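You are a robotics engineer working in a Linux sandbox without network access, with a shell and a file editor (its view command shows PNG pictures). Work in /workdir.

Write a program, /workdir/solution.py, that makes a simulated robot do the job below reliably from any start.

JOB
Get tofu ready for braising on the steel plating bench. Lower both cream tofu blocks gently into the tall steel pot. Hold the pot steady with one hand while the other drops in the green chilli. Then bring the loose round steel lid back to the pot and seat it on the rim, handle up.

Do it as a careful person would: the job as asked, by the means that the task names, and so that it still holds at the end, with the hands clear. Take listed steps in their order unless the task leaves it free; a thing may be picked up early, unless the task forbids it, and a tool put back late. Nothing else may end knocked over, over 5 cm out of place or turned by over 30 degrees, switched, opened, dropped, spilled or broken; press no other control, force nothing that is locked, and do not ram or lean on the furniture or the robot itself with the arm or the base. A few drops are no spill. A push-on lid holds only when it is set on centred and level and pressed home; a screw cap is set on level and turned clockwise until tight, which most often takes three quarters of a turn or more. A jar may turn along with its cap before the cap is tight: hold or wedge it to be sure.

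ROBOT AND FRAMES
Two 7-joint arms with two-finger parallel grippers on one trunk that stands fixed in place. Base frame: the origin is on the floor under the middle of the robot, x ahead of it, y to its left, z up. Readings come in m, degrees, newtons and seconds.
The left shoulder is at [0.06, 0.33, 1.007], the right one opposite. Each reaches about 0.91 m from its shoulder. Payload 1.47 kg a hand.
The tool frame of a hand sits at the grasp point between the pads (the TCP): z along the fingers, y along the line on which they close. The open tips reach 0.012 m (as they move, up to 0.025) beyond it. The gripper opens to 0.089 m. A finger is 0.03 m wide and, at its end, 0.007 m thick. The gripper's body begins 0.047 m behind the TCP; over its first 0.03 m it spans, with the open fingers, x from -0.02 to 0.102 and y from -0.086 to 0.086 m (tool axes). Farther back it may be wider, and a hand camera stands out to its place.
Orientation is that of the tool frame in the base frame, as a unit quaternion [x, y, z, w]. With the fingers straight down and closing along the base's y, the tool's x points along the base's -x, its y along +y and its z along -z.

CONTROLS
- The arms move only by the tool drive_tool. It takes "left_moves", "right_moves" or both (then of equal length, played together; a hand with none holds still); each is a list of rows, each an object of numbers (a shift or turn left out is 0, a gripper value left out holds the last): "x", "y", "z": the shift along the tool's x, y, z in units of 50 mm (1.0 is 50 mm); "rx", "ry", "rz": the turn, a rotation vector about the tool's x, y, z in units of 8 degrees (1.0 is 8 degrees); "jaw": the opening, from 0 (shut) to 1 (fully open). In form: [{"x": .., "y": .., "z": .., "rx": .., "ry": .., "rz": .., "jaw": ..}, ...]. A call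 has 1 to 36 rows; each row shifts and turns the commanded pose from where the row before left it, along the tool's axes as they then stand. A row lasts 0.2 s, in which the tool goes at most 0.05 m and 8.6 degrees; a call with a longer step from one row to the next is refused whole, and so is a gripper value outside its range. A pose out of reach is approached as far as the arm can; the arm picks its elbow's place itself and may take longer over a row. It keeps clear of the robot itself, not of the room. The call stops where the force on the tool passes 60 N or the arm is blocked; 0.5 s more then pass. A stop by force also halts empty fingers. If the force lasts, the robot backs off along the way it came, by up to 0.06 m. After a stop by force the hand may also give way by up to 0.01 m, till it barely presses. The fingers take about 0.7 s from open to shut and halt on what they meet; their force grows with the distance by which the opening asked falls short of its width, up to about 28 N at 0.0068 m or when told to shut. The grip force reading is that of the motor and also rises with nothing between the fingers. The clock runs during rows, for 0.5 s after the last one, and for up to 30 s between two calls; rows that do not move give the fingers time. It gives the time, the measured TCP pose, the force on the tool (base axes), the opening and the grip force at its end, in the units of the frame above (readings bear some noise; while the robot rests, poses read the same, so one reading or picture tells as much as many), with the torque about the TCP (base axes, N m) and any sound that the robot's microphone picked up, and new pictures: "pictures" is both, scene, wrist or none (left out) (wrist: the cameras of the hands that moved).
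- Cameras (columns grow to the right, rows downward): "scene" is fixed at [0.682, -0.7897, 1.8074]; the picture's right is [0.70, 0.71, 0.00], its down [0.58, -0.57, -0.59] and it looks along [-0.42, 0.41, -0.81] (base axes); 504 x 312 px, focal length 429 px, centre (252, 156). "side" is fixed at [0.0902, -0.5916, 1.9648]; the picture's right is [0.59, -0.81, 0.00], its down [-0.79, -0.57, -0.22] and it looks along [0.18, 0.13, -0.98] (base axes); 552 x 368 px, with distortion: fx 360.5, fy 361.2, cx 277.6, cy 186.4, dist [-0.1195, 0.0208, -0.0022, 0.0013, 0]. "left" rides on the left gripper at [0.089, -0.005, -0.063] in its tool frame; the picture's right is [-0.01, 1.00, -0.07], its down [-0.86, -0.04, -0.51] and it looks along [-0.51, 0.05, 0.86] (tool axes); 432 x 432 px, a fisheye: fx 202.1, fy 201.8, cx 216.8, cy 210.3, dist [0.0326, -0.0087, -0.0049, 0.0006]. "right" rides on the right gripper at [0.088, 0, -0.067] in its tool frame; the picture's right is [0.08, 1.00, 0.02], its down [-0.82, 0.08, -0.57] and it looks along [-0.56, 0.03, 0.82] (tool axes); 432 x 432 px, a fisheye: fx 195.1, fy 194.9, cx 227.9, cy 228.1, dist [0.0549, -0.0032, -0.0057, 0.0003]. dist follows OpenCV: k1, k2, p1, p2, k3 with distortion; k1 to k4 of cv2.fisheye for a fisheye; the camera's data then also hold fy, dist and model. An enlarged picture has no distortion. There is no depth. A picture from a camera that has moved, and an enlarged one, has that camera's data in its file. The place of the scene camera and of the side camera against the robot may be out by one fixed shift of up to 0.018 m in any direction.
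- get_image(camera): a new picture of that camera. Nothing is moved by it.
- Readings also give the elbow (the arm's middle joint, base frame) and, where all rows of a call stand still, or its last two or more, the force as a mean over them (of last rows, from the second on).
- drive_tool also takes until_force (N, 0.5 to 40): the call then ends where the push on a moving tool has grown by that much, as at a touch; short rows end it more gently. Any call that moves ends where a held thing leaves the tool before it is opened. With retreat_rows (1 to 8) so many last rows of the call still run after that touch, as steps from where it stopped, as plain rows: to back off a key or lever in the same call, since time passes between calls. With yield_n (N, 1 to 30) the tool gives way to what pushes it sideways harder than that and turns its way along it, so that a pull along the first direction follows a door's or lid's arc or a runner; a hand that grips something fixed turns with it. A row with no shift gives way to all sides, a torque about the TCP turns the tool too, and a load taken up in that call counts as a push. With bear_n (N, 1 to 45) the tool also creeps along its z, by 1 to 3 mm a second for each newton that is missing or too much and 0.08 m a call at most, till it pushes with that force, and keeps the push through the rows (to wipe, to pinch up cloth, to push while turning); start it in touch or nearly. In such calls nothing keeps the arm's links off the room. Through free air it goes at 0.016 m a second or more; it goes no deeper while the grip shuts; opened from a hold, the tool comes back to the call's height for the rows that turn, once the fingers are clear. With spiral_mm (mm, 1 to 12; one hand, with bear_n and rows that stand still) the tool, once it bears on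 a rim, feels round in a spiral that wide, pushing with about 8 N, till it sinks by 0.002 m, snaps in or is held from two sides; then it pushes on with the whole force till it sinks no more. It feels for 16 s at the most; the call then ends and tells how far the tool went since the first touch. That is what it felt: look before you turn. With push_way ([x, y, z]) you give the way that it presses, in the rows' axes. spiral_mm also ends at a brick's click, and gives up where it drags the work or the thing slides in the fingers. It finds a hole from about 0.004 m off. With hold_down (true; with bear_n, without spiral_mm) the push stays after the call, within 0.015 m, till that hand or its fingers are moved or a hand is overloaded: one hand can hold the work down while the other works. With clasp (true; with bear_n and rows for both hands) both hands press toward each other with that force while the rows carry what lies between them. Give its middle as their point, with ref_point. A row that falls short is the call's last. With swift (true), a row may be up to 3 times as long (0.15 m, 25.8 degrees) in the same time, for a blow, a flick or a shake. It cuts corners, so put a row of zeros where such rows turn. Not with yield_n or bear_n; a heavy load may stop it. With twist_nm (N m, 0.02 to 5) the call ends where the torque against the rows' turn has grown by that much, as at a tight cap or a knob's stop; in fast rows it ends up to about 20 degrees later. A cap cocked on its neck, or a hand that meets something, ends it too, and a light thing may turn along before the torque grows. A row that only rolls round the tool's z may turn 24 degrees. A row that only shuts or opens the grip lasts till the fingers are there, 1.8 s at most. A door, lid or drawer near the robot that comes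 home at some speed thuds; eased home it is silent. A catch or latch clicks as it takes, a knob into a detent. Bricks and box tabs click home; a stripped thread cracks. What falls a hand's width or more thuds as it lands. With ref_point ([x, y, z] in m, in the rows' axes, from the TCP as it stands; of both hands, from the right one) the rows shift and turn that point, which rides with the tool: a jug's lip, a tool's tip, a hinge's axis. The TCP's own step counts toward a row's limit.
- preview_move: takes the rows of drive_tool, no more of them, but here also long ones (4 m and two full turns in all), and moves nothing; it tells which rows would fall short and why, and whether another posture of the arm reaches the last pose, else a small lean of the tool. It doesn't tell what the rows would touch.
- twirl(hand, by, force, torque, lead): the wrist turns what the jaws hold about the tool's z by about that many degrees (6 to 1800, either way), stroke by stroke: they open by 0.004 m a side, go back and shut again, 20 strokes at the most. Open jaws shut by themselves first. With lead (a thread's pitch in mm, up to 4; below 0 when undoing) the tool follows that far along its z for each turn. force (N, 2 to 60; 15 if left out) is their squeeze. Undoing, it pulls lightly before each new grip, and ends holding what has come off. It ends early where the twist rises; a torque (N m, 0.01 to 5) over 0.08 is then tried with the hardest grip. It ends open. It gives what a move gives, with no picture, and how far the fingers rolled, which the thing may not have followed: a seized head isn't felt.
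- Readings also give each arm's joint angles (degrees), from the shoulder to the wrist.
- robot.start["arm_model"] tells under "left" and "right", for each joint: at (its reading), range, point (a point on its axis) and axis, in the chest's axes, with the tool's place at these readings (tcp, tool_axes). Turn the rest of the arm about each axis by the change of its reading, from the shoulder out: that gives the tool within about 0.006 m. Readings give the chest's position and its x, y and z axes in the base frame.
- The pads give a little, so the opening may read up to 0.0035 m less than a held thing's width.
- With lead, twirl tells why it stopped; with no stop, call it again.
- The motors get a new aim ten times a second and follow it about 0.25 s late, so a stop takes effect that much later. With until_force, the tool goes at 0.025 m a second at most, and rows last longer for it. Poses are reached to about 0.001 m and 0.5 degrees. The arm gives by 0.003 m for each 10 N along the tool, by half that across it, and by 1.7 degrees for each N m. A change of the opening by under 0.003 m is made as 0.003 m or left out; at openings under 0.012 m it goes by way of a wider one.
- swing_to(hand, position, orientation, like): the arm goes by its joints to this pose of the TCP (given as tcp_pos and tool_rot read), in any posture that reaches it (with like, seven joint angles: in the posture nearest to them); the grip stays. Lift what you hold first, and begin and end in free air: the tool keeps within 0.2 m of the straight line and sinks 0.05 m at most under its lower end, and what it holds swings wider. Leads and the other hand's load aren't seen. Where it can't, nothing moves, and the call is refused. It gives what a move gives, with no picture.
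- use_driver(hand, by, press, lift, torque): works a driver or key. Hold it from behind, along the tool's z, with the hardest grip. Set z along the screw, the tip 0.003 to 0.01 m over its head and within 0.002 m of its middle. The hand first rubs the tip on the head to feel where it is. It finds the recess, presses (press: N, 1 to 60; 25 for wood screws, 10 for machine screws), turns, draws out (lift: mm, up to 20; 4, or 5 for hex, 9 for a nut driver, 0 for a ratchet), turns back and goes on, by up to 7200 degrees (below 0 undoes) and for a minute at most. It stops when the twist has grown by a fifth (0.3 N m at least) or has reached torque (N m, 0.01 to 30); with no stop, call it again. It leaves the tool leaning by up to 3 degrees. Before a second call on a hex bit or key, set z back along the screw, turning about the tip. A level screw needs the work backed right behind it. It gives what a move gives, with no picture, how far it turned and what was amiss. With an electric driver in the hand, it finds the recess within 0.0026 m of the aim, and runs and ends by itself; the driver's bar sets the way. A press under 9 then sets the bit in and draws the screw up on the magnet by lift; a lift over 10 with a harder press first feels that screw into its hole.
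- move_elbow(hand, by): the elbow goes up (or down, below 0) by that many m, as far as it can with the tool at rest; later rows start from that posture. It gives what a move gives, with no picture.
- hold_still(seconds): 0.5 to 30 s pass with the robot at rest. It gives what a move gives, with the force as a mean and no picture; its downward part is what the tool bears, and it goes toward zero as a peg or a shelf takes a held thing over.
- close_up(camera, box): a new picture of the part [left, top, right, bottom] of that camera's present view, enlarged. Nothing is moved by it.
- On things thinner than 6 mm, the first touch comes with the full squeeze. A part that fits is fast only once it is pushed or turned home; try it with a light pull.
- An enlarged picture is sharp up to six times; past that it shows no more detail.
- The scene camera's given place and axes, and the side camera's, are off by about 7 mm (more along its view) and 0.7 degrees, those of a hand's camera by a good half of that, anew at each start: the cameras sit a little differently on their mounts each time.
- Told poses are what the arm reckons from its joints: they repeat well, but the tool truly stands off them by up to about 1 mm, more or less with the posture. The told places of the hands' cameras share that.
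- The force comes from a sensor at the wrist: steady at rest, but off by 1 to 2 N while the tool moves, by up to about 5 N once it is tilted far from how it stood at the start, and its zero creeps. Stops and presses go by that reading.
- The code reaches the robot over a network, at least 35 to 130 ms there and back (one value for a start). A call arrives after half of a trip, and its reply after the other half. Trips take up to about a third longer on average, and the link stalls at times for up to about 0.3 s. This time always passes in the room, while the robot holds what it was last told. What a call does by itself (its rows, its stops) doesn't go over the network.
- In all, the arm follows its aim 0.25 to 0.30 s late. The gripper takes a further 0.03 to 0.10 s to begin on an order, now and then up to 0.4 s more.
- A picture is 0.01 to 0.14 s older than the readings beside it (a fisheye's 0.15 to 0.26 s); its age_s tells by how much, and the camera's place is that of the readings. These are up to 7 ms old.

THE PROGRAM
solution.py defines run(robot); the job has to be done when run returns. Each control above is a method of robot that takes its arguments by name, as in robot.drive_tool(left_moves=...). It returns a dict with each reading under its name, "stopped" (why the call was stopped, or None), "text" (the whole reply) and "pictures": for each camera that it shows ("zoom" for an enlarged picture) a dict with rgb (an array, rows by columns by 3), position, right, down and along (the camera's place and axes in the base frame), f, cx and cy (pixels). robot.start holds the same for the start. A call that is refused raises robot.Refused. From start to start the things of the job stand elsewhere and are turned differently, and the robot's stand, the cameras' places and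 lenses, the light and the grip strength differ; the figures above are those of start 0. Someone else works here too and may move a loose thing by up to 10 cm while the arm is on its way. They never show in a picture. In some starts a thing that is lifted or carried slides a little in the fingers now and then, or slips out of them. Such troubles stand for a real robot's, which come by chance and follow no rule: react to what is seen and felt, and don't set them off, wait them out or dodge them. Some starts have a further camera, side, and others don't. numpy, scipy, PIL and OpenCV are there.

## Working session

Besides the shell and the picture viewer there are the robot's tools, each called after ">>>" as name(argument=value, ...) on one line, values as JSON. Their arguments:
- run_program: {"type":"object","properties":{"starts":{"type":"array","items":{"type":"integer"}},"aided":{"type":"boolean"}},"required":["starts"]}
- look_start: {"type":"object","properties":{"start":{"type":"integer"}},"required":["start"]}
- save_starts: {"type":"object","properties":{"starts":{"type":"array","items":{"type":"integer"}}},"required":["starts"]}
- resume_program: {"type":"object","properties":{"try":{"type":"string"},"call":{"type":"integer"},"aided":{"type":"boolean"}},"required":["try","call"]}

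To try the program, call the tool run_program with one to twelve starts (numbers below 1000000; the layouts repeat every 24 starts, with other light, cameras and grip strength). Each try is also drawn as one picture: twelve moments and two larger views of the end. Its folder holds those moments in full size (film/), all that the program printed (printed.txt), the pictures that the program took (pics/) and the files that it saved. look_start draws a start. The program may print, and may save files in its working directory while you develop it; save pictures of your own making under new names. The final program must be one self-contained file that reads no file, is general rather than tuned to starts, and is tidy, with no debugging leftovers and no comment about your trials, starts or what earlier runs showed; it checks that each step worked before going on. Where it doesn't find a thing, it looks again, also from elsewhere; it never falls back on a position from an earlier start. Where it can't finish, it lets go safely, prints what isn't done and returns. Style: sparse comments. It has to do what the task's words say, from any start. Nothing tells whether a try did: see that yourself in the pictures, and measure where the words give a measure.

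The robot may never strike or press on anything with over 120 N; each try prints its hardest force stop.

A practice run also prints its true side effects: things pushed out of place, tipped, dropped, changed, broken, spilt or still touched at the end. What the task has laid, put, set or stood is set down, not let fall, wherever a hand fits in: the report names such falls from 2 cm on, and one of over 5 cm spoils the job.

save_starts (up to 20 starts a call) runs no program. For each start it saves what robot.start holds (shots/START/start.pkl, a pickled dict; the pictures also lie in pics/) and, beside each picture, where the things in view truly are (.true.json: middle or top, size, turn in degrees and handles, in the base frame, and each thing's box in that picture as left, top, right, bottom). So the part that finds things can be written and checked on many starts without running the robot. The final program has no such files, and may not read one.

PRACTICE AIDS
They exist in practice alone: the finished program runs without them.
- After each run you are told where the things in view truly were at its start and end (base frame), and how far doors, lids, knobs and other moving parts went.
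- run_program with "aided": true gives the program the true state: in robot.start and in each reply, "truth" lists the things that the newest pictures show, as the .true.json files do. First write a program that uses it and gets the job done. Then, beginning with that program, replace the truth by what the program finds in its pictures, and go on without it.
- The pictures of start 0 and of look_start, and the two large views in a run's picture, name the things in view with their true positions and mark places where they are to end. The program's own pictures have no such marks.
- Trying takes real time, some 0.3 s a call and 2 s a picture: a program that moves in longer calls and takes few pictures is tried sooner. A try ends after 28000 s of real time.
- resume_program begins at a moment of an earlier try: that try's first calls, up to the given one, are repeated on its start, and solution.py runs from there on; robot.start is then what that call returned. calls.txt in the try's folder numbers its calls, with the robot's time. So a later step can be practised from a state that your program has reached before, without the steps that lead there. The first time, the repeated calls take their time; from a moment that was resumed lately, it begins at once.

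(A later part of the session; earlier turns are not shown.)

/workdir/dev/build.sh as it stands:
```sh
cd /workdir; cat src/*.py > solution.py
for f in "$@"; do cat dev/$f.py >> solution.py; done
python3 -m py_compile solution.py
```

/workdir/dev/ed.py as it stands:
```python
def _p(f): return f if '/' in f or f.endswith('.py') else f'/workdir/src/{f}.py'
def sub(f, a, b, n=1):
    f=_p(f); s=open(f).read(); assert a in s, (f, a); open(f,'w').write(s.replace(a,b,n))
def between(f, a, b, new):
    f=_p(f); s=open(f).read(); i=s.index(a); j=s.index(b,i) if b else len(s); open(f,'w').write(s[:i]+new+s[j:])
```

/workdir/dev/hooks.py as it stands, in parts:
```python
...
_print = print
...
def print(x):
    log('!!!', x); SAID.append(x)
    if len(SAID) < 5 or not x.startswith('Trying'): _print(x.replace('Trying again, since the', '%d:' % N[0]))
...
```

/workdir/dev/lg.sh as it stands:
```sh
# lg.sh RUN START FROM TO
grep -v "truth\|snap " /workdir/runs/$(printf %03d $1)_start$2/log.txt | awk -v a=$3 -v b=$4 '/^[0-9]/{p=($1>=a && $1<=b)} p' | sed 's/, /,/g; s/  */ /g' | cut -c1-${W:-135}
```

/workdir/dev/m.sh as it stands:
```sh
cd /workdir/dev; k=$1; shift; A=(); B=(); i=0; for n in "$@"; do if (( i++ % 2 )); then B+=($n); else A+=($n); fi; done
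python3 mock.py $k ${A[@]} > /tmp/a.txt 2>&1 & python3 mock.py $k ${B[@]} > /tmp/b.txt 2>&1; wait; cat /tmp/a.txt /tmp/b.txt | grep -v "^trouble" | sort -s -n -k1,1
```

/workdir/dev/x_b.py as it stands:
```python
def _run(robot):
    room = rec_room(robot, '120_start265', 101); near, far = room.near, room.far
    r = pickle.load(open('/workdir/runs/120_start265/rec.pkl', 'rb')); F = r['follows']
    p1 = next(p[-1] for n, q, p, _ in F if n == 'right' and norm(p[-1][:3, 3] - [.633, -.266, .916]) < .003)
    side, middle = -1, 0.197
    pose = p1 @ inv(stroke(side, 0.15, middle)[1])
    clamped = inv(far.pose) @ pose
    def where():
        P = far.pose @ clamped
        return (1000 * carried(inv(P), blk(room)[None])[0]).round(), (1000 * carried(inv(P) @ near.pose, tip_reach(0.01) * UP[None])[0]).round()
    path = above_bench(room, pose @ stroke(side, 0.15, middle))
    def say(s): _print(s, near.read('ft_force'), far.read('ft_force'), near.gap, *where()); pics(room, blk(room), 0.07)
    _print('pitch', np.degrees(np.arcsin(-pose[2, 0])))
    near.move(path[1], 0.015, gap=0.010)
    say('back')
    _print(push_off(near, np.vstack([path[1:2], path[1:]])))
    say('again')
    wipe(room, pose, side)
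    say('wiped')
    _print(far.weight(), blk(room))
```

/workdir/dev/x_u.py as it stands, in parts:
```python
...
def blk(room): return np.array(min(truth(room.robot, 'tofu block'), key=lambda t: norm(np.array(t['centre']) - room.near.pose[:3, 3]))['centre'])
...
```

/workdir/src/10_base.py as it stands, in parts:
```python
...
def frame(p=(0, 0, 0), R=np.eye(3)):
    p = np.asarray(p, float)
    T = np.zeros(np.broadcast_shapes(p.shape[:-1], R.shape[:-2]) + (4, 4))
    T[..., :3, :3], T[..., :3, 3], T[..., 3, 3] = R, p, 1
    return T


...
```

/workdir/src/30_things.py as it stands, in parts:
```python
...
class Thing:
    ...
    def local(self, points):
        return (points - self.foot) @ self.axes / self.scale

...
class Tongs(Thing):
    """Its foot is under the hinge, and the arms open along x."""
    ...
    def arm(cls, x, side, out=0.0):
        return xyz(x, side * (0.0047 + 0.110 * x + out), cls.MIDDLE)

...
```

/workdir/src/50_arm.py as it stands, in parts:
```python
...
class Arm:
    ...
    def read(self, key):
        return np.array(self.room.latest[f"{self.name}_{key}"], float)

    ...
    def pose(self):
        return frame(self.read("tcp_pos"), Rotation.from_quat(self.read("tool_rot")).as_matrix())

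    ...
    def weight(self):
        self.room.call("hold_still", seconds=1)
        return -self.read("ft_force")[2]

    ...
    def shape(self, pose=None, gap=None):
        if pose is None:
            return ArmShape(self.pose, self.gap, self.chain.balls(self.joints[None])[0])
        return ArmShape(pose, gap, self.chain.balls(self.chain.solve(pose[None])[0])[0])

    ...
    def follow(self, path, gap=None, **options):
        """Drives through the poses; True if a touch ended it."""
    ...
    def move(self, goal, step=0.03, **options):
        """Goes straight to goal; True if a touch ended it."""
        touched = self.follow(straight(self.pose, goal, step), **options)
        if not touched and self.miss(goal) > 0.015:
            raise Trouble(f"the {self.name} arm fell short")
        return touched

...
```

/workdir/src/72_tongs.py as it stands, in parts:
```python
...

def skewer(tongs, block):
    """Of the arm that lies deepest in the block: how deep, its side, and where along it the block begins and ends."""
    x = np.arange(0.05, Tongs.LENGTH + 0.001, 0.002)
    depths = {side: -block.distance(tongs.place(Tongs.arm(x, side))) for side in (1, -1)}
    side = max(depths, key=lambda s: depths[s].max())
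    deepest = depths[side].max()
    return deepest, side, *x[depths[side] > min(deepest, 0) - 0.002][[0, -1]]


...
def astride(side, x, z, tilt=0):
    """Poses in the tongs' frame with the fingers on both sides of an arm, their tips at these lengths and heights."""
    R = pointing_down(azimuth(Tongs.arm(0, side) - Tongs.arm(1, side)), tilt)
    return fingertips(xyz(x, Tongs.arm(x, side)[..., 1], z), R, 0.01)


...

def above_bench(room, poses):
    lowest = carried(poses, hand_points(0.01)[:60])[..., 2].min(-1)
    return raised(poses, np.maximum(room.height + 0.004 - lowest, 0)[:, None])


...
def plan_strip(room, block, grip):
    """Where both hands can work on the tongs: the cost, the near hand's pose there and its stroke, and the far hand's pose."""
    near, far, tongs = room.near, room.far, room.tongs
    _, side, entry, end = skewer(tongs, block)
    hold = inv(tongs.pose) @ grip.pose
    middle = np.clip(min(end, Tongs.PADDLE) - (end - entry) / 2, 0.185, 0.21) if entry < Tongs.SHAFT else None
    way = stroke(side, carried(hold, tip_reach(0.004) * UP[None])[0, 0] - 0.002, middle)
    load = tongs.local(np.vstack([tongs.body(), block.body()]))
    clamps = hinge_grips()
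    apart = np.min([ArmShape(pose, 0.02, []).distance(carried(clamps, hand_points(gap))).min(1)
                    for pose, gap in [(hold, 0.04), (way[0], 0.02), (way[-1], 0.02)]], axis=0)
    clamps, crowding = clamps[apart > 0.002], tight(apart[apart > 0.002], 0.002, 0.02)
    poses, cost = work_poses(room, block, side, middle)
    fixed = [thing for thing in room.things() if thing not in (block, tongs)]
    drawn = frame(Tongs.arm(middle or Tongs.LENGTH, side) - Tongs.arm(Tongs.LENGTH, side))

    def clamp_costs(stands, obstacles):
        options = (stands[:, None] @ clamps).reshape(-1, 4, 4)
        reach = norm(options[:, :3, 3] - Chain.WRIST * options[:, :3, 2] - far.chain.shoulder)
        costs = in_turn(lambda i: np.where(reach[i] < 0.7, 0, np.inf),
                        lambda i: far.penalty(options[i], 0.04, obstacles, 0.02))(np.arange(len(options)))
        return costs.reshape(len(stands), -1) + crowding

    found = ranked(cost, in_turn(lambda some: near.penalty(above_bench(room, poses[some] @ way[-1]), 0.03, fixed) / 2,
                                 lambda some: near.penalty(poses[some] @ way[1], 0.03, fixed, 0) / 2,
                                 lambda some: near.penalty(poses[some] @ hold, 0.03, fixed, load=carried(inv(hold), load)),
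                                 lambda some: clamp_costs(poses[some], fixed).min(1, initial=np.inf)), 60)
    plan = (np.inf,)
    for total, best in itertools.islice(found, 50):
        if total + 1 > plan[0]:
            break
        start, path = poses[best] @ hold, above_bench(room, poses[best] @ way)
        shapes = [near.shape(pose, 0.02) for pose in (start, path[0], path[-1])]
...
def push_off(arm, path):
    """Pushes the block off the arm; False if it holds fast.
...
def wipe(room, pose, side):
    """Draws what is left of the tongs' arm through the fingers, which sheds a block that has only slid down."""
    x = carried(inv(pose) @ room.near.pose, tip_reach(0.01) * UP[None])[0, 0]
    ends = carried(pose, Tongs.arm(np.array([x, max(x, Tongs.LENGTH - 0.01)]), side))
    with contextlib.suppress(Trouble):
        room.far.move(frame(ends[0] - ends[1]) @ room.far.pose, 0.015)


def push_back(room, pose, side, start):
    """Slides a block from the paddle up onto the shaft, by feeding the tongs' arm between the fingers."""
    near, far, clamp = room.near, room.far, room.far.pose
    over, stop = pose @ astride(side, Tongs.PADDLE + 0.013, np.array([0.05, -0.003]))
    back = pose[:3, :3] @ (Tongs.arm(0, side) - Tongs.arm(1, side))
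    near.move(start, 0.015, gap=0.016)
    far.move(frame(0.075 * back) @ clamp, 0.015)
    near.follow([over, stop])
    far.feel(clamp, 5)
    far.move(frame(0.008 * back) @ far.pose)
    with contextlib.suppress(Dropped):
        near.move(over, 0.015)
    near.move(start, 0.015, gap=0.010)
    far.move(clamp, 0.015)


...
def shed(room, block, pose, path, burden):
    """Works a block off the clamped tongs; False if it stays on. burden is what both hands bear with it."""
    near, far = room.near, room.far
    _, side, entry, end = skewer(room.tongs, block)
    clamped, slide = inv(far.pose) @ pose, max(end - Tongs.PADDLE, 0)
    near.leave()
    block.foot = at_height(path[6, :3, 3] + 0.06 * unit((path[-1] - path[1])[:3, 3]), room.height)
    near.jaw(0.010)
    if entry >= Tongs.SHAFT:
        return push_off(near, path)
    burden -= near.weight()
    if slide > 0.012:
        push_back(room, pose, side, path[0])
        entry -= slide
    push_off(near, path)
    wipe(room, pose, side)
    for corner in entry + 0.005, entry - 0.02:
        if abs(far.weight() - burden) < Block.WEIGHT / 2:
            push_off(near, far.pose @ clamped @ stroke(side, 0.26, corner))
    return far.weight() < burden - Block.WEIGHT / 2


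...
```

```bash
cd /workdir; for d in runs/1[0-2]*; do [ -f $d/log.txt ] && grep -q "shed/wipe" $d/log.txt && { echo "== $d"; grep "push_off \|shed/wipe" $d/log.txt | grep -v "/move r" | sed 's/advance\///; s/strip\///; s/ q\[[^]]*\]//; s/ [rl]\[[^]]*\]//; s/shed\///; s/, /,/g; s/^[0-9]* [0-9]*s //' | cut -c1-60 | tr '\n' ';'; echo; }; done; cat dev/x_all.py
```

```text
== runs/115_start192
push_off F[1.4,-0.1,1.7] g10.0/0.0 ;wipe/move F[-1.4,-6.6,-12.3] g18.0/27.6 ;
== runs/115_start193
push_off F[-1.2,0.5,-2.3] g9.2/0.1 ;wipe/move F[0.0,-0.6,-1.5] g17.9/27.2 ;
== runs/115_start195
push_off F[0.9,0.2,1.5] g10.1/0.3 ;wipe/move F[-1.3,-0.5,-0.8] g18.0/27.8 ;
== runs/115_start204
push_off F[-0.6,-0.2,1.2] g10.0/0.1 ;wipe/move F[-0.4,-0.3,-1.5] g18.0/27.5 ;push_off F[0.0,-0.2,1.5] g10.0/0.1 ;push_off F[-0.3,-0.5,1.4] g10.0/0.1 ;
== runs/115_start210
push_off F[-13.0,-10.5,16.2] g13.2/9.3 ;push_off F[-1.1,-7.8,4.8] g12.7/9.1 ;push_off F[-1.9,-0.9,-1.2] g10.3/2.4 ;wipe/move F[0.7,-3.0,-2.0] g18.0/27.2 the held thing left th;
== runs/115_start215
push_off F[2.1,-0.3,0.1] g9.3/0.0 ;wipe/move F[0.4,-0.3,-2.3] g18.0/27.8 ;
== runs/117_start217
push_off F[-0.3,0.4,-1.4] g9.9/0.0 ;wipe/move F[-0.2,-0.1,-0.7] g17.9/21.0 ;
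== runs/117_start238
push_off F[-0.5,-1.5,4.1] g9.9/0.0 ;push_off F[-0.4,-1.7,3.8] g9.6/0.1 ;push_off F[-0.3,-0.5,2.7] g9.9/0.0 ;wipe/move F[0.0,-0.1,-1.6] g17.9/27.5 ;
== runs/118_start238
push_off F[-0.5,-2.7,4.9] g9.6/0.1 ;push_off F[-0.8,-1.6,3.8] g9.6/0.1 ;push_off F[-0.3,-0.2,3.1] g9.9/0.1 ;wipe/move F[0.1,0.4,-1.6] g17.9/27.8 ;
== runs/118_start243
push_off F[7.3,-16.5,19.2] g13.6/8.6 ;push_off F[0.3,0.1,1.6] g9.9/0.3 the held thing left the too;wipe/move F[21.5,-24.8,-33.3] g17.9/24.3 ;
== runs/118_start257
push_off F[1.4,-0.8,0.1] g10.0/0.0 ;wipe/move F[0.0,0.3,-1.6] g18.1/28.2 ;
== runs/120_start264
push_off F[-1.1,1.0,-0.7] g10.0/0.2 ;wipe/move F[0.4,-0.9,-0.9] g18.1/27.8 ;
== runs/120_start265
push_off F[0.8,1.4,-0.7] g14.8/0.0 the force on the tool pas;wipe/move F[-0.2,-0.3,-5.6] g18.1/27.5 ;
== runs/120_start276
push_off F[0.0,-0.3,-0.1] g10.0/0.0 ;wipe/move F[-1.5,0.8,-4.7] g17.9/20.8 ;

def _run(robot):
    _snap0 = Room.snap; Room.snap = lambda s, *a: _snap0(s, *a) if a[-1] is s.far else [None, None]; Room.agrees = lambda s, *a: True; Room.glance = lambda s, *a: False
    room = cached_room(robot); near, tongs = room.near, room.tongs
    block, first = sorted(room.blocks, key=lambda b: tongs.distance(b.middle)); F = []; S = {}
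    g = next(heapq.merge(*[grips(near, first, *plain_grips(first, w)) for w in (0, 1)], key=lambda g: g.cost))
    pick(room, first, g, g.width - SQUEEZES[3:]); lift(near)
    near.travel(*[frame(room.pot.rim + 0.07 * UP, pointing_down(y, 10)) for y in azimuth(near.pose[:3, 0]) * np.array([1, .5, 0])]); let_go(near, g.opening); room.blocks = [block]
    def note(r, x, room, *a, **k):
        if 'push_' in _where(): F.append('%.0f' % norm(near.read('ft_force')))
    def begin(arm, path): S.update(ahead=unit(-path[0, :3, 0] * [1, 1, 0]), end=path[-3, :3, 3]); F.append('t%.0f' % np.degrees(np.arcsin(path[0, 2, 0])))
    _wrap(Room, 'call', None, note); _wrap(globals(), 'push_off', begin)
    _wrap(Arm, 'weight', None, lambda r, x, a: F.append('%s%.2f' % ('nf'[a is room.far], r)))
    room.homes[tongs] = tongs.pose
    plan = best_strip(room, block)
    if not plan or plan[0] > CRAMPED:
        Room.locate = lambda *a: None; make_way(room, block, lambda: best_strip(room, block), plan[0] - 1.5 if plan else np.inf); plan = best_strip(room, block); F.append('way')
    F.append('c%.1f' % plan[0])
    try: strip(room, block, *plan[1:])
    except Trouble as e: F.append(str(e))
    near.travel(*few(room.lookouts(block.foot, 0.3, 0, 15), 9, '')[::2])
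    t = min(truth(robot, 'tofu block'), key=lambda t: -norm(np.array(t['centre']) - room.pot.foot))
    c = np.array(t['centre']); k = np.array(t['corners']); d = c - S['end']; h = S['ahead']
    _print(' '.join(F), 'seen off %.3f' % norm((c - block.foot)[:2]), 'tongs off %.3f' % norm(tongs.middle - carried(room.homes[tongs], tongs.local(tongs.middle)[None])[0]), 'landed %.3f %.3f' % (d @ h, d @ np.cross(UP, h)), 'sides', (1000 * norm(k - np.roll(k, 1, 0))).round(), 'top %.3f' % (t['top_z'] - room.height))
    shot(room, c, (near.name,), half=0.065)
```

```bash
cd /workdir; ls runs/121_start265/pics | head -30; ls runs/122_start265/pics | head; cat runs/121_start265/printed.txt runs/122_start265/printed.txt; grep -n "^482" runs/120_start265/log.txt; grep -n "^ *48[12]" runs/120_start265/calls.txt | cut -c1-700
```

```text
529_right.json
529_right.png
530_right.json
530_right.png
531_right.json
531_right.png
532_right.json
532_right.png
533_zoom.json
533_zoom.png
534_left.json
534_left.png
535_zoom.json
535_zoom.png
536_scene.json
536_scene.png
537_zoom.json
537_zoom.png
539_right.json
539_right.png
540_right.json
540_right.png
541_right.json
541_right.png
542_zoom.json
542_zoom.png
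543_left.json
543_left.png
544_zoom.json
544_zoom.png
531_right.json
531_right.png
532_right.json
532_right.png
533_right.json
533_right.png
534_zoom.json
534_zoom.png
535_left.json
535_left.png
before [210. -37.  13.] {'name': 'tofu block', 'centre': [0.638, -0.227, 0.872], 'corners': [[0.616, -0.255, 0.85], [0.672, -0.251, 0.884], [0.661, -0.2, 0.896], [0.605, -0.203, 0.86]], 'top_z': 0.913}
[0.8 0.1 3.1] 0.0092 [230. -36.  -9.]
jam [ 0.8  1.4 -0.7] [ 1.4 -0.7  1.4] 0.0148 [227. -28.   1.] [196. -22.  11.]
back [ 0.4 -0.3  0.7] [1.3 0.6 3.3] 0.0089 [226. -28.  -1.] [196. -25.  48.]
again [ 0.7 -3.   4.6] [1.3 1.5 2.9] 0.0092 [228. -28.  -2.] [197. -23. -15.]
537:482 906s advance/strip/shed/push_off r[0.6479, -0.2419, 0.8974] F[0.8, 1.4, -0.7] g14.8/0.0 q[-35, 26, 34, 112, 57, 43, -109] the force on the tool passed its limit at 67 N (the readings are from after the stop)
481:481 904.1 s drive_tool
482:482 905.9 s drive_tool
```

```bash
cd /workdir; python3 - <<'E'
import cv2, numpy as np, glob
a=[cv2.imread(f) for f in sorted(glob.glob('runs/121_start265/pics/*zoom.png'))[-6::3]+sorted(glob.glob('runs/122_start265/pics/*zoom.png'))[-9::3]]
cv2.imwrite('v/a.png',np.hstack([cv2.resize(x,(300,300)) for x in a]))
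E
```

```text
(no output)
```

View /workdir/v/a.png

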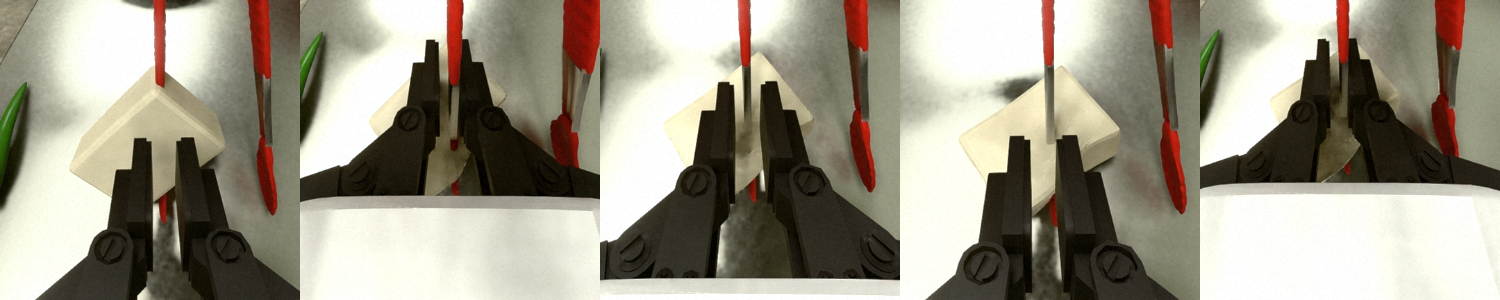

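```bash
cd /workdir/dev; python3 - <<'E'
s=open('x_b.py').read()
s=s[:s.index("    near.move(path[1]")]+'''    try: near.follow(path[[6]], 0.010)
    except Trouble as e: _print(str(e)[:90])
    say('again')
    wipe(room, pose, side)
    say('wiped')
    _print(far.weight(), blk(room))
'''
open('x_b.py','w').write(s)
E
cd ..; bash dev/build.sh hooks x_var x_rec x_u x_b
```

```text
(no output)
```

>>> resume_program(try="120_start265", call=482, aided=true)

```text
start 265: the program ran to its end; ended at 912 s after 20 calls; force stops 1, the hardest at 67 N; side effects: tongs tipped; tongs was pushed out of place; tongs is still touched; tongs/arm is still touched; tofu is still touched; picture: runs/125_start265/film.png
truly, at the start (base frame, m): tofu block middle [0.534, -0.345, 0.827]; soup pot middle [0.403, -0.518, 0.902], turned 144.0 degrees; tofu block middle [0.629, -0.252, 0.827]; chilli middle [0.536, -0.165, 0.822], turned -124.0 degrees; pot lid middle [0.159, -0.637, 0.832], turned 115.0 degrees
truly, at the end (base frame, m): tofu block middle [0.435, -0.5, 0.852]; soup pot middle [0.403, -0.518, 0.902], turned 144.0 degrees; tofu block middle [0.652, -0.21, 0.859]; chilli middle [0.536, -0.165, 0.822], turned -124.0 degrees; pot lid middle [0.159, -0.637, 0.832], turned 115.0 degrees; tongs middle [0.714, -0.187, 0.939], turned -110.0 degrees; side plate middle [0.762, -0.002, 0.847], turned -151.0 degrees; side plate middle [0.762, -0.002, 0.836], turned -9.0 degrees; side plate middle [0.763, -0.001, 0.825], turned -156.0 degrees; sizzle board middle [0.945, -0.114, 0.92], turned 155.0 degrees; sizzle board middle [0.944, -0.114, 0.896], turned 154.0 degrees; induction plate heat dial middle [0.652, -0.466, 0.849], turned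 to 210.0 degrees (shut 210.0, open 0.0); sizzle board middle [0.944, -0.115, 0.872], turned 154.0 degrees; sizzle board middle [0.944, -0.115, 0.848], turned 154.0 degrees; sizzle board middle [0.945, -0.114, 0.824], turned 154.0 degrees; microwave time dial middle [1.063, -0.162, 0.947], turned to 0.0 degrees (shut 0.0, open 330.0)
truly, parts that move: induction plate heat dial turns from 210 (shut) to 0 (open) degrees: 210 at the start, 210 to 210 on the way, 210 at the end; microwave time dial turns from 0 (shut) to 330 (open) degrees: 0 at the start, 0 to 0 on the way, 0 at the end
pitch 53.99999999999997
again [-0.5 -3.2  3.5] [1.3 1.1 2.7] 0.0089 [228. -29.  -1.] [197. -22. -12.]
wiped [ 0.7 -0.2  1.4] [ 0.1 -0.5 -3.2] 0.0089 [231. -16.  -3.] [200. -13. -10.]
4.8 [ 0.652 -0.21   0.859]
```

```bash
cd /workdir; W=400 bash dev/lg.sh 125 265 0 100 | grep -v "get_image\|close_up"
```

```text
1 907s run r[0.6545,-0.2246,0.8825] F[-0.5,-3.2,3.5] g8.9/0.1 q[-33,29,35,111,60,40,-112] 
2 910s move l[0.7191,-0.1277,1.0131] F[0.1,-0.5,-3.2] g18.1/28.1 q[17,41,22,74,25,19,0] the arm was blocked
 weight left 4.8
cpu 1.154627545
```

View /workdir/runs/125_start265/strip.png

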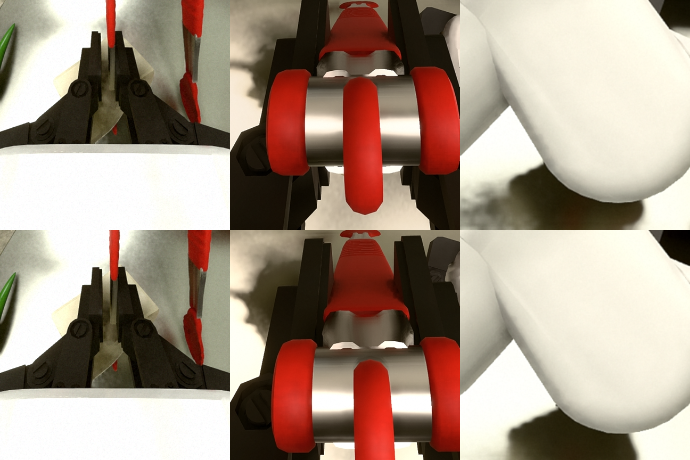

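```bash
cd /workdir/dev; python3 - <<'E'
s=open('x_b.py').read()
s=s[:s.index("    try: near.follow(path[[6]]")]+'''    near.move(path[1], 0.015)
    push_back(room, pose, side, path[0])
    say('pushed back')
    _print(push_off(near, path))
    say('again')
    wipe(room, pose, side)
    say('wiped')
    _print(far.weight(), blk(room))
'''
open('x_b.py','w').write(s)
E
cd ..; bash dev/build.sh hooks x_var x_rec x_u x_b
```

```text
(no output)
```

>>> resume_program(try="120_start265", call=482, aided=true)

```text
start 265: the program ran to its end; ended at 912 s after 4 calls; force stops 1, the hardest at 67 N; side effects: tongs tipped; tongs was pushed out of place; tongs is still touched; tongs/arm is still touched; picture: runs/126_start265/film.png
truly, at the start (base frame, m): tofu block middle [0.534, -0.345, 0.827]; soup pot middle [0.403, -0.518, 0.902], turned 144.0 degrees; tofu block middle [0.629, -0.252, 0.827]; chilli middle [0.536, -0.165, 0.822], turned -124.0 degrees; pot lid middle [0.159, -0.637, 0.832], turned 115.0 degrees
truly, at the end (base frame, m): tofu block middle [0.435, -0.5, 0.852]; soup pot middle [0.403, -0.518, 0.902], turned 144.0 degrees; tofu block middle [0.671, -0.189, 0.907]; chilli middle [0.536, -0.165, 0.822], turned -124.0 degrees; pot lid middle [0.159, -0.637, 0.832], turned 115.0 degrees; tongs middle [0.733, -0.166, 0.985], turned -111.0 degrees; induction plate heat dial middle [0.652, -0.466, 0.849], turned to 210.0 degrees (shut 210.0, open 0.0); side plate middle [0.762, -0.002, 0.847], turned -151.0 degrees; sizzle board middle [0.945, -0.114, 0.92], turned 155.0 degrees; side plate middle [0.762, -0.002, 0.836], turned -9.0 degrees; side plate middle [0.763, -0.001, 0.825], turned -156.0 degrees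; sizzle board middle [0.944, -0.114, 0.896], turned 154.0 degrees; sizzle board middle [0.944, -0.115, 0.872], turned 154.0 degrees; sizzle board middle [0.944, -0.115, 0.848], turned 154.0 degrees; sizzle board middle [0.945, -0.114, 0.824], turned 154.0 degrees; induction plate middle [0.832, -0.536, 0.844], turned -136.0 degrees
truly, parts that move: induction plate heat dial turns from 210 (shut) to 0 (open) degrees: 210 at the start, 210 to 210 on the way, 210 at the end; microwave time dial turns from 0 (shut) to 330 (open) degrees: 0 at the start, 0 to 0 on the way, 0 at the end
pitch 53.99999999999997
<run_path>.Trouble: stopped in row 4 (right hand): the arm was blocked; the commanded pose is now the measured one
```

```bash
cd /workdir; W=400 bash dev/lg.sh 126 265 0 100 | grep -v "get_image\|close_up"; cat src/74_tofu.py
```

```text
1 907s move r[0.6329,-0.2685,0.918] F[0.7,-0.5,0.6] g8.9/0.0 q[-39,21,33,114,58,48,-111] 
2 909s move r[0.6485,-0.2429,0.9541] F[0.6,-0.4,0.4] g15.9/0.1 q[-36,20,34,110,56,49,-104] 
3 911s move l[0.738,-0.1083,1.0594] F[0.1,-0.3,-2.5] g18.1/28.3 q[16,39,21,72,25,20,0] 
4 912s push_back r[0.6229,-0.2735,0.8659] F[0.7,-0.3,0.5] g15.9/0.0 q[-39,26,32,116,60,45,-118] the arm was blocked
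Traceback (most recent call last):
 File "solution.py",line 2222,in run
 _run(robot)
 ~~~~^^^^^^^
 File "solution.py",line 2295,in _run
 push_back(room,pose,side,path[0])
 ~~~~~~~~~^^^^^^^^^^^^^^^^^^^^^^^^^^^
 File "solution.py",line 1688,in push_back
 near.follow([over,stop])
 ~~~~~~~~~~~^^^^^^^^^^^^^^
 File "solution.py",line 2182,in g
 r = f(*a,**k)
 File "solution.py",line 955,in follow
 raise Trouble(stopped)
<run_path>.Trouble: stopped in row 4 (right hand): the arm was blocked; the commanded pose is now the measured one

!!! <run_path>.Trouble: stopped in row 4 (right hand): the arm was blocked; the commanded pose is now the measured one
cpu 0.710670925

# ---------------------------------------------------------------- the tofu

SQUEEZES = np.arange(0.0035, 0.013, 0.001)
POT_TILT, POT_OFFSET = 10, 0.022
CRAMPED = 6.5


def tipping_grips(block):
    """Slanted grips on a flat block's width, from which it can be turned onto its end."""
    yaw, tilt, ahead = choices([0, 180], [50, 45, 55, 40, -30, -22], [0.002, -0.007, 0.011])
    tips = (np.sign(tilt) * ahead)[:, None] * heading(yaw) + np.outer(low_tips(tilt), UP)
    width = block.size[1] * block.scale
    return fingertips(tips, pointing_down(yaw, tilt), width), 30 * np.abs(ahead - 0.002) + 0.4 * (tilt < 0), width


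def plain_grips(block, lengthwise):
    yaw, tilt, roll, ahead = choices([90 * lengthwise, 180 + 90 * lengthwise], [0, 15, 30, -15], [0, 10, -10],
                                     [0, 0.01, -0.01, 0.02, -0.02])
    width = block.size[0 if lengthwise else 1] * block.scale
    tips = ahead[:, None] * heading(yaw) + np.outer(low_tips(tilt, roll, width + 0.014), UP)
    cost = 40 * np.abs(ahead) + np.abs(tilt) / 100 + np.abs(roll) / 15 + 0.2 * lengthwise
    return fingertips(tips, pointing_down(yaw, tilt, roll), width), cost, width


def top_grips(block):
    """Grips on the top of an upright block's thin sides."""
    yaw = np.array([0, 180])
    width = block.size[1] * block.scale
    tips = -0.006 * (block.size == Block.ON_END) * heading(yaw) + (block.size[2] * block.scale - 0.019) * UP
    return fingertips(tips, pointing_down(yaw, POT_TILT), width), np.zeros(2), width


def plan_place(room, block, grip, size):
    """The best places to put the block down in that attitude, such that its next grip fits there."""
    arm, obstacles = room.near, room.near.obstacles(block)
    hold = inv(block.pose) @ grip.pose
    if size != block.size:
        upright = turn(np.pi / 2 * UP) @ turn([0, np.copysign(np.pi / 2, hold[0, 2]), 0])
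        hold = frame(size[2] * block.scale / 2 * UP, upright) @ frame(-block.size[2] * block.scale / 2 * UP) @ hold
    after = replace(block, size=size)
    nexts, next_costs, width = tipping_grips(after) if size == Block.FLAT else top_grips(after)
    nexts = nexts[next_costs == 0][::2] if size == Block.FLAT else nexts
    spots = room.spots(block.foot, 0.35, 0.05, [block])
    k, yaw = choices(np.arange(len(spots)), np.arange(0, 360, 15))
    stands = frame(spots[k], turn(np.outer(np.radians(yaw), UP)))
    poses = stands @ hold
    cost = (2 * norm(spots[k] - block.foot) + tight(room.free(spots[k], [block]), 0.05, 0.08)
            + np.abs(wrap(azimuth(poses[:, :3, 1]) - azimuth(grip.pose[:3, 1]))) / 300)
    found = ranked(cost, in_turn(
        lambda some: arm.penalty(poses[some], grip.opening, obstacles),
        lambda some: np.min([arm.penalty(stands[some] @ pose, width + 0.014, obstacles) for pose in nexts], axis=0)))
    found = list(itertools.islice(found, 30))[::5]
    afters = [replace(after, foot=spots[k[best]], yaw=yaw[best]) for _, best in found]
    return found and (grip.cost + found[0][0], grip, [after.pose @ hold for after in afters], afters)


def best_move(room, block, reluctance):
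    """A plan to stand a flat block on its end or, where the hand has no room for its next grip, to move a block."""
    arm, plans = room.near, []
    flat = block.size == Block.FLAT
    if flat:
        for grip in itertools.islice(grips(arm, block, *tipping_grips(block)), 4):
            plans += filter(None, [plan_place(room, block, grip, Block.ON_END)])
            if plans and plans[-1][0] < grip.cost + 1:
                break
    if not plans or min(plan[0] for plan in plans) > reluctance:
        families = [plain_grips(block, False), plain_grips(block, True)]
        options = heapq.merge(*[grips(arm, block, *family) for family in families], key=lambda grip: grip.cost)
        moves = filter(None, (plan_place(room, block, grip, block.size) for grip in itertools.islice(options, 3)))
        plans += [(cost + reluctance - 1, *rest) for cost, *rest in itertools.islice(moves, 1)]
    return min(plans, key=lambda plan: plan[0], default=None)


def rearrange(room, block, grip, poses, afters):
    pick(room, block, grip, grip.width - SQUEEZES)
    lift(room.near)
    block.become(afters[set_down(room.near, poses, grip.opening)])


def lower(room, block, grip, taken):
    """Lowers an upright block onto the pot's floor, away from the places already taken."""
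    arm, pot = room.near, room.pot
    pick(room, block, grip, grip.width - SQUEEZES)
    lift(arm)
    blocked = []

    def plan():
        yaw = np.arange(0, 360, 10)
        poses = frame(pot.rim + POT_OFFSET * heading(yaw), pointing_down(yaw, POT_TILT))
        poses[:, 2, 3] += pot.foot[2] + Pot.FLOOR - carried(poses[0], arm.load)[:, 2].min()
        cost = arm.penalty(poses, arm.gap, arm.obstacles(pot), 0.2)
        for place in taken:
            cost = cost + tight(np.abs(wrap(yaw - azimuth(place) - pot.yaw)), 110, 200)
        for way in blocked:
            cost = cost + (np.abs(wrap(yaw - way)) < 15)
        order = np.argsort(cost if taken else cost + np.minimum(np.roll(cost, 18), 2))
        return few(poses[order[np.isfinite(cost[order])]], 6, "reach into the pot")

    for attempt in range(3):
        pose = hover_over_pot(room, plan)
        hover = arm.pose
        arm.feel(raised(pose, -0.008), 1.5)
        arm.check_grip()
        if arm.pose[2, 3] < pose[2, 3] + 0.018 or attempt == 2:
            break
        blocked.append(azimuth(pose[:3, 0]))
        arm.move(hover, 0.02)
    if arm.pose[2, 3] > pot.rim[2] - 0.02:
        raise Trouble("the tofu doesn't go into the pot")
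    let_go(arm, grip.width + 0.004, pot.rim[2] + 0.06 - arm.pose[2, 3])


def advance(room, block, taken, tries):
    """Takes a block one step on: off the tongs, onto its end, or into the pot."""
    tongs, views = room.tongs, room.locate(block)
    if tongs and tongs.distance(block.middle) < 0.1 and not room.spot(tongs, views, 0.06):
        room.locate(tongs)
    depth, _, entry, _ = skewer(tongs, block) if tongs else (-1, 0, 0, 0)
    at_tip = entry > Tongs.TIP
    caught = depth > 0 and not tries[strip] if at_tip else depth > -0.005
    if caught:
        room.homes.setdefault(tongs, tongs.pose)
        if depth < 0.006 and not at_tip and tries[nudge_tongs] <= tries[strip]:
            nudge_tongs(room, block)
            tries[nudge_tongs] += 1
            return
        if tries[strip] == 3:
            raise Hopeless("a tofu block is stuck fast on the tongs")
        step, plan = strip, functools.partial(best_strip, room, block)
    else:
        grip = block.size != Block.FLAT and next(grips(room.near, block, *top_grips(block)), None)
        if grip:
            return lower(room, block, grip, taken)
        step, plan = rearrange, functools.partial(best_move, room, block, 2 + tries[rearrange])
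    cost, *how = plan() or [np.inf]
    if cost > CRAMPED * (1 + tries[make_way]) and make_way(room, block, plan, cost - 1.5):
        tries[make_way] += 1
    elif how:
        step(room, block, *how)
        tries[step] += 1
    else:
        raise Blocked("there is no room to work on the tofu")


def tofu_into_pot(room):
    pot, tongs = room.pot, room.tongs
    taken, tries = [], collections.defaultdict(collections.Counter)

    def one_more(view):
        inside = [block for block, score in find(Block(), [view], pot.place(Pot.FLOOR * UP), 0.06) if score > 0.55]
        taken[:] = [pot.local(block.foot) for block in inside] or [pot.local(room.blocks[0].foot)]
        return len(inside) + len(room.blocks) > 2

    room.blocks.sort(key=lambda block: -tongs.distance(block.middle) if tongs else 0)
    for _ in range(24):
        block = room.blocks[0]
        with recovering(room):
            if landed_in_pot(room, block, one_more):
                room.blocks.remove(block)
                if room.blocks:
                    continue
                restore(room, tongs, carry_tongs, 0.03)
                return restore(room, pot, slide_pot, 0.018)
            advance(room, block, taken, tries[block])
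    raise Trouble("every try went wrong")
```

```bash
cd /workdir; ls runs/126_start265/film; python3 - <<'E'
import cv2, numpy as np, glob
im=cv2.imread('runs/126_start265/film.png'); print(im.shape)
h=im.shape[0]; cv2.imwrite('v/a.png', im[int(h*0.55):])
E
```

```text
00_902s.png
01_902s.png
02_902s.png
03_902s.png
04_902s.png
05_902s.png
06_912s.png
07_912s.png
08_912s.png
09_912s.png
10_912s.png
11_912s.png
(1000, 1280, 3)
```

View /workdir/v/a.png

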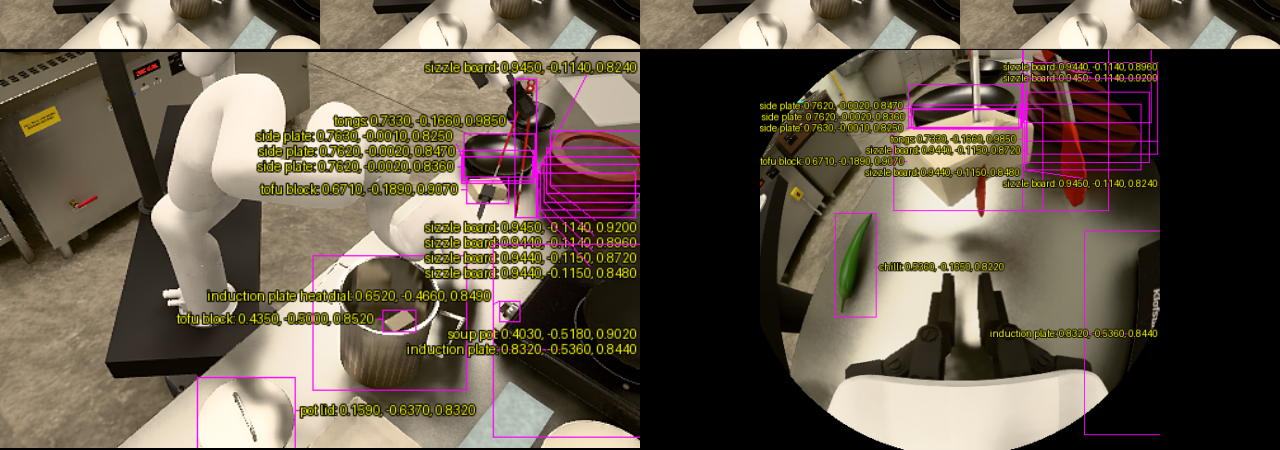

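```bash
cd /workdir/dev; python3 - <<'E'
s=open('x_b.py').read()
s=s.replace("    push_back(room, pose, side, path[0])\n","""    back = pose[:3, :3] @ (Tongs.arm(0, side) - Tongs.arm(1, side)); clamp = far.pose; up = frame(0.04 * back)
    far.move(up @ clamp, 0.015)
    push_back(room, up @ pose, side, path[0])
    say('pushed back')
    far.move(clamp, 0.015)
""")
open('x_b.py','w').write(s)
E
cd ..; bash dev/build.sh hooks x_var x_rec x_u x_b
```

```text
(no output)
```

>>> resume_program(try="120_start265", call=482, aided=true)

```text
start 265: the program ran to its end; ended at 944 s after 60 calls; force stops 1, the hardest at 67 N; side effects: tongs tipped; tongs was pushed out of place; tongs is still touched; tongs/arm is still touched; tofu is still touched; picture: runs/127_start265/film.png
truly, at the start (base frame, m): tofu block middle [0.534, -0.345, 0.827]; soup pot middle [0.403, -0.518, 0.902], turned 144.0 degrees; tofu block middle [0.629, -0.252, 0.827]; chilli middle [0.536, -0.165, 0.822], turned -124.0 degrees; pot lid middle [0.159, -0.637, 0.832], turned 115.0 degrees
truly, at the end (base frame, m): tofu block middle [0.435, -0.5, 0.852]; soup pot middle [0.403, -0.518, 0.902], turned 144.0 degrees; tofu block middle [0.632, -0.222, 0.854]; chilli middle [0.536, -0.165, 0.822], turned -124.0 degrees; pot lid middle [0.159, -0.637, 0.832], turned 115.0 degrees; tongs middle [0.699, -0.203, 0.927], turned -118.0 degrees; side plate middle [0.762, -0.002, 0.847], turned -151.0 degrees; side plate middle [0.762, -0.002, 0.836], turned -9.0 degrees; side plate middle [0.763, -0.001, 0.825], turned -156.0 degrees; induction plate heat dial middle [0.652, -0.466, 0.849], turned to 210.0 degrees (shut 210.0, open 0.0); sizzle board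 middle [0.945, -0.114, 0.92], turned 155.0 degrees; sizzle board middle [0.944, -0.114, 0.896], turned 154.0 degrees; sizzle board middle [0.944, -0.115, 0.872], turned 154.0 degrees; sizzle board middle [0.944, -0.115, 0.848], turned 154.0 degrees; sizzle board middle [0.945, -0.114, 0.824], turned 154.0 degrees; microwave time dial middle [1.063, -0.162, 0.947], turned to 0.0 degrees (shut 0.0, open 330.0)
truly, parts that move: induction plate heat dial turns from 210 (shut) to 0 (open) degrees: 210 at the start, 210 to 210 on the way, 210 at the end; microwave time dial turns from 0 (shut) to 330 (open) degrees: 0 at the start, 0 to 0 on the way, 0 at the end
pitch 53.99999999999997
pushed back [ 0.5 -0.3  0.7] [ 0.2  0.1 -1.9] 0.01 [227. -26.  -3.] [188. -24.  48.]
pushed back [ 0.5 -0.2  0.6] [1.6 2.3 1.7] 0.01 [227. -26.  -2.] [152. -22.  45.]
False
again [4.2 2.8 4.9] [-2.9  1.3  1. ] 0.0263 [222. -40.  -3.] [196. -33.  -2.]
wiped [ 1.  -0.1  1.4] [-0.3  1.2 -1. ] 0.0263 [223. -39.  -2.] [196. -32.  -1.]
1.0 [ 0.632 -0.222  0.854]
```

```bash
cd /workdir/dev; cat > e_.py <<'E'
from ed import *
sub('72_tongs','''def above_bench(room, poses):''','''def backstop(side):
    """Poses of the fingers above and astride the paddle."""
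    return astride(side, Tongs.PADDLE + 0.013, np.array([0.05, -0.003]))


def above_bench(room, poses):''')
sub('72_tongs','pose @ astride(side, Tongs.PADDLE + 0.013, np.array([0.05, -0.003]))','pose @ backstop(side)')
sub('72_tongs','''    load = tongs.local(np.vstack''','''    ready = backstop(side)[1] if middle and end > Tongs.PADDLE + OVERHANG else way[1]
    load = tongs.local(np.vstack''')
sub('72_tongs','poses[some] @ way[1], 0.03','poses[some] @ ready, 0.03')
sub('72_tongs','slide > 0.012','slide > OVERHANG')
sub('72_tongs','''def skewer(tongs''','''OVERHANG = 0.012


def skewer(tongs''')
E
python3 e_.py; cd ..
grep -H "skewer" runs/11[5-8]*/log.txt runs/120*/log.txt | awk -F: '{split($1,a,"/"); split(a[2],b,"start"); print b[2]%24, b[2], $2}' | sort -n -s -k1,1 | awk '!s[$2]++' | cut -c1-70 | grep "^\(0\|1\|3\|12\|17\|22\|18\|23\) "
bash dev/build.sh; time bash dev/m.sh tcl $(seq 0 23) 2>&1 | cut -c1-170
```

```text
0 192    skewer [-0.0175  1.      0.27    0.272 ]
0 264    skewer [-0.0224  1.      0.27    0.272 ]
1 193    skewer [-0.014  1.     0.27   0.272]
1 217    skewer [-0.0131  1.      0.27    0.272 ]
1 265    skewer [-0.0131  1.      0.27    0.272 ]
3 195    skewer [-0.0339  1.      0.27    0.272 ]
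3 243    skewer [-0.0271  1.      0.27    0.272 ]
12 204    skewer [-0.0074  1.      0.27    0.272 ]
12 276    skewer [-0.0015  1.      0.27    0.272 ]
17 257    skewer [-0.0425 -1.      0.27    0.272 ]
18 210    skewer [-0.0362 -1.      0.27    0.272 ]
22 238    skewer [-0.0104  1.      0.27    0.272 ]
23 215    skewer [-0.0151 -1.      0.272   0.272 ]
0 <tof 0.2> <tof 0.3> e <tof 0.0> lower <pot 0.1> slide[ 0.33 -0.53] y82 <ton 1.0> <tof 0.5> <tof 0.0> lower <pot 0.1> slide[ 0.38 -0.46] y82 <chi 0.0> hold_0.8 <lid 0.0>
1 <tof 1.4> e e <tof 0.0> lower <ton 0.7> <tof 0.8> <tof 0.0> lower <chi 0.0> hold_1.0 <lid 0.7> | 13s 922rows
2 <tof 0.2> e <tof 0.0> lower <tof 0.4> <tof 0.0> lower <chi 0.3> e hold_1.0 <lid 0.0> | 8s 698rows
3 <tof 0.2> <tof 0.0> sw <tof 0.1> lower <pot 0.1> slide[ 0.37 -0.37] y124 e <ton 0.6> <tof 0.4> <tof 0.0> lower <pot 0.1> slide[ 0.42 -0.37] y124 sw <chi 0.0> hold_0.6 e
4 <tof 0.3> <tof 0.0> sw <tof 0.0> lower <ton 0.2> <tof 0.2> <tof 0.0> <tof 0.0> e lower <chi 1.1> hold_0.9 e <lid 0.1> | 14s 1029rows
5 <tof 0.4> e <tof 0.0> e e lower <ton 0.4> <tof 0.7> <tof 0.1> lower e <chi 0.0> e hold_1.0 <lid 0.2> | 9s 970rows
6 <tof 0.3> <tof 0.0> e e sw <tof 0.0> lower <tof 0.3> e <tof 0.0> lower <chi 0.9> xr sw hold_1.0 xl sw e <lid 0.1> e | 11s 739rows
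7 <tof 0.2> sw <tof 0.1> e !UNREACH xr xr xr xr xr xr !the right arm found no way. xr xr xr xr xr xr xr !the right arm found no way. xr xr xr xr xr xr xr !the right arm f
8 <tof 0.4> e sw <tof 0.0> lower <pot 0.0> slide[ 0.4  -0.45] y122 <ton 0.1> <tof 0.4> <tof 0.1> sw <tof 0.0> lower <pot 0.0> slide[ 0.45 -0.45] y122 <chi 0.0> e hold_0.6
9 <tof 0.7> e <tof 0.0> lower <ton 0.4> nudge <tof 0.7> <tof 0.0> lower <chi 0.0> e hold_1.5 e <lid 0.2> e | 8s 732rows
10 <tof 1.4> e e <tof 0.0> lower <ton 0.6> nudge <tof 0.2> <tof 0.0> lower <pot 0.0> slide[ 0.34 -0.51] y103 <chi 0.0> hold_0.6 <pot 0.0> slide[ 0.42 -0.54] y128 <lid 0.2
11 <tof 1.0> <tof 0.1> e e <tof 0.1> e lower <tof 0.8> e <tof 0.0> lower <chi 0.1> e hold_1.0 <lid 0.6> e | 14s 869rows
12 <tof 1.1> <tof 0.0> e <tof 0.0> e lower <pot 0.0> slide[ 0.3  -0.51] y132 <ton 0.8> xl xl xl xl xl xl xl xl xl xl xl xl !the left arm found no way. sw <ton 0.7> <tof 0
13 <tof 0.4> e e <tof 0.0> lower <ton 0.6> <tof 0.0> <tof 0.0> lower <chi 0.0> e hold_1.0 <lid 0.1> | 11s 990rows
14 <tof 0.0> <tof 0.0> <tof 0.0> lower <ton 0.3> <tof 0.0> <tof 0.0> e !UNREACH e !UNREACH sw <tof 0.0> lower <chi 0.4> hold_0.8 <lid 0.0> e | 21s 1109rows
15 <tof 0.4> e <tof 0.0> lower <tof 0.2> e <tof 0.0> lower <chi 0.0> hold_1.0 <lid 0.0> | 8s 726rows
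16 <tof 1.4> <tof 0.1> xr <tof 0.0> lower <pot 0.0> slide[ 0.44 -0.36] y12 <ton 2.5> e <tof 0.4> e <tof 0.0> lower <pot 0.0> slide[ 0.54 -0.26] y12 <chi 0.7> hold_1.4 <li
17 <tof 0.4> e e <tof 0.0> lower <ton 0.1> <tof 0.1> <tof 0.0> lower <chi 1.3> e hold_0.6 e <lid 0.1> | 11s 937rows
18 <tof 0.6> e e <tof 0.0> lower <ton 0.2> nudge <tof 0.2> <tof 0.0> lower <chi 0.3> hold_1.0 <lid 0.0> | 7s 764rows
19 <tof 0.7> e <tof 0.0> lower <ton 0.3> <tof 0.5> <tof 0.0> lower <chi 2.0> hold_0.8 e <lid 0.0> | 11s 945rows
20 <tof 0.4> <tof 0.1> sw <tof 0.0> e lower <tof 0.4> <tof 0.0> xr !UNREACH sw lower <chi 0.0> e hold_1.1 <lid 0.0> e e | 11s 851rows
21 <tof 0.2> e e <tof 0.0> lower <tof 0.1> <tof 0.0> lower <pot 0.0> slide[ 0.28 -0.55] y91 e <chi 1.2> hold_0.9 xr xr xr xr xr xr xr xr !the right arm found no way. sw <
22 <tof 1.3> <tof 0.0> e e !UNREACH e <tof 0.0> xr sw lower <pot 0.0> slide[ 0.43 -0.44] y58 <ton 1.0> sw <tof 0.1> <tof 0.0> lower sw <pot 0.0> slide[ 0.43 -0.39] y58 <c
23 <tof 0.8> e e <tof 0.0> lower <ton 0.4> nudge <tof 0.2> <tof 0.0> lower <chi 0.6> e hold_0.9 <lid 0.0> | 7s 735rows
real	9m13.305s
user	13m35.594s
sys	0m6.023s
```

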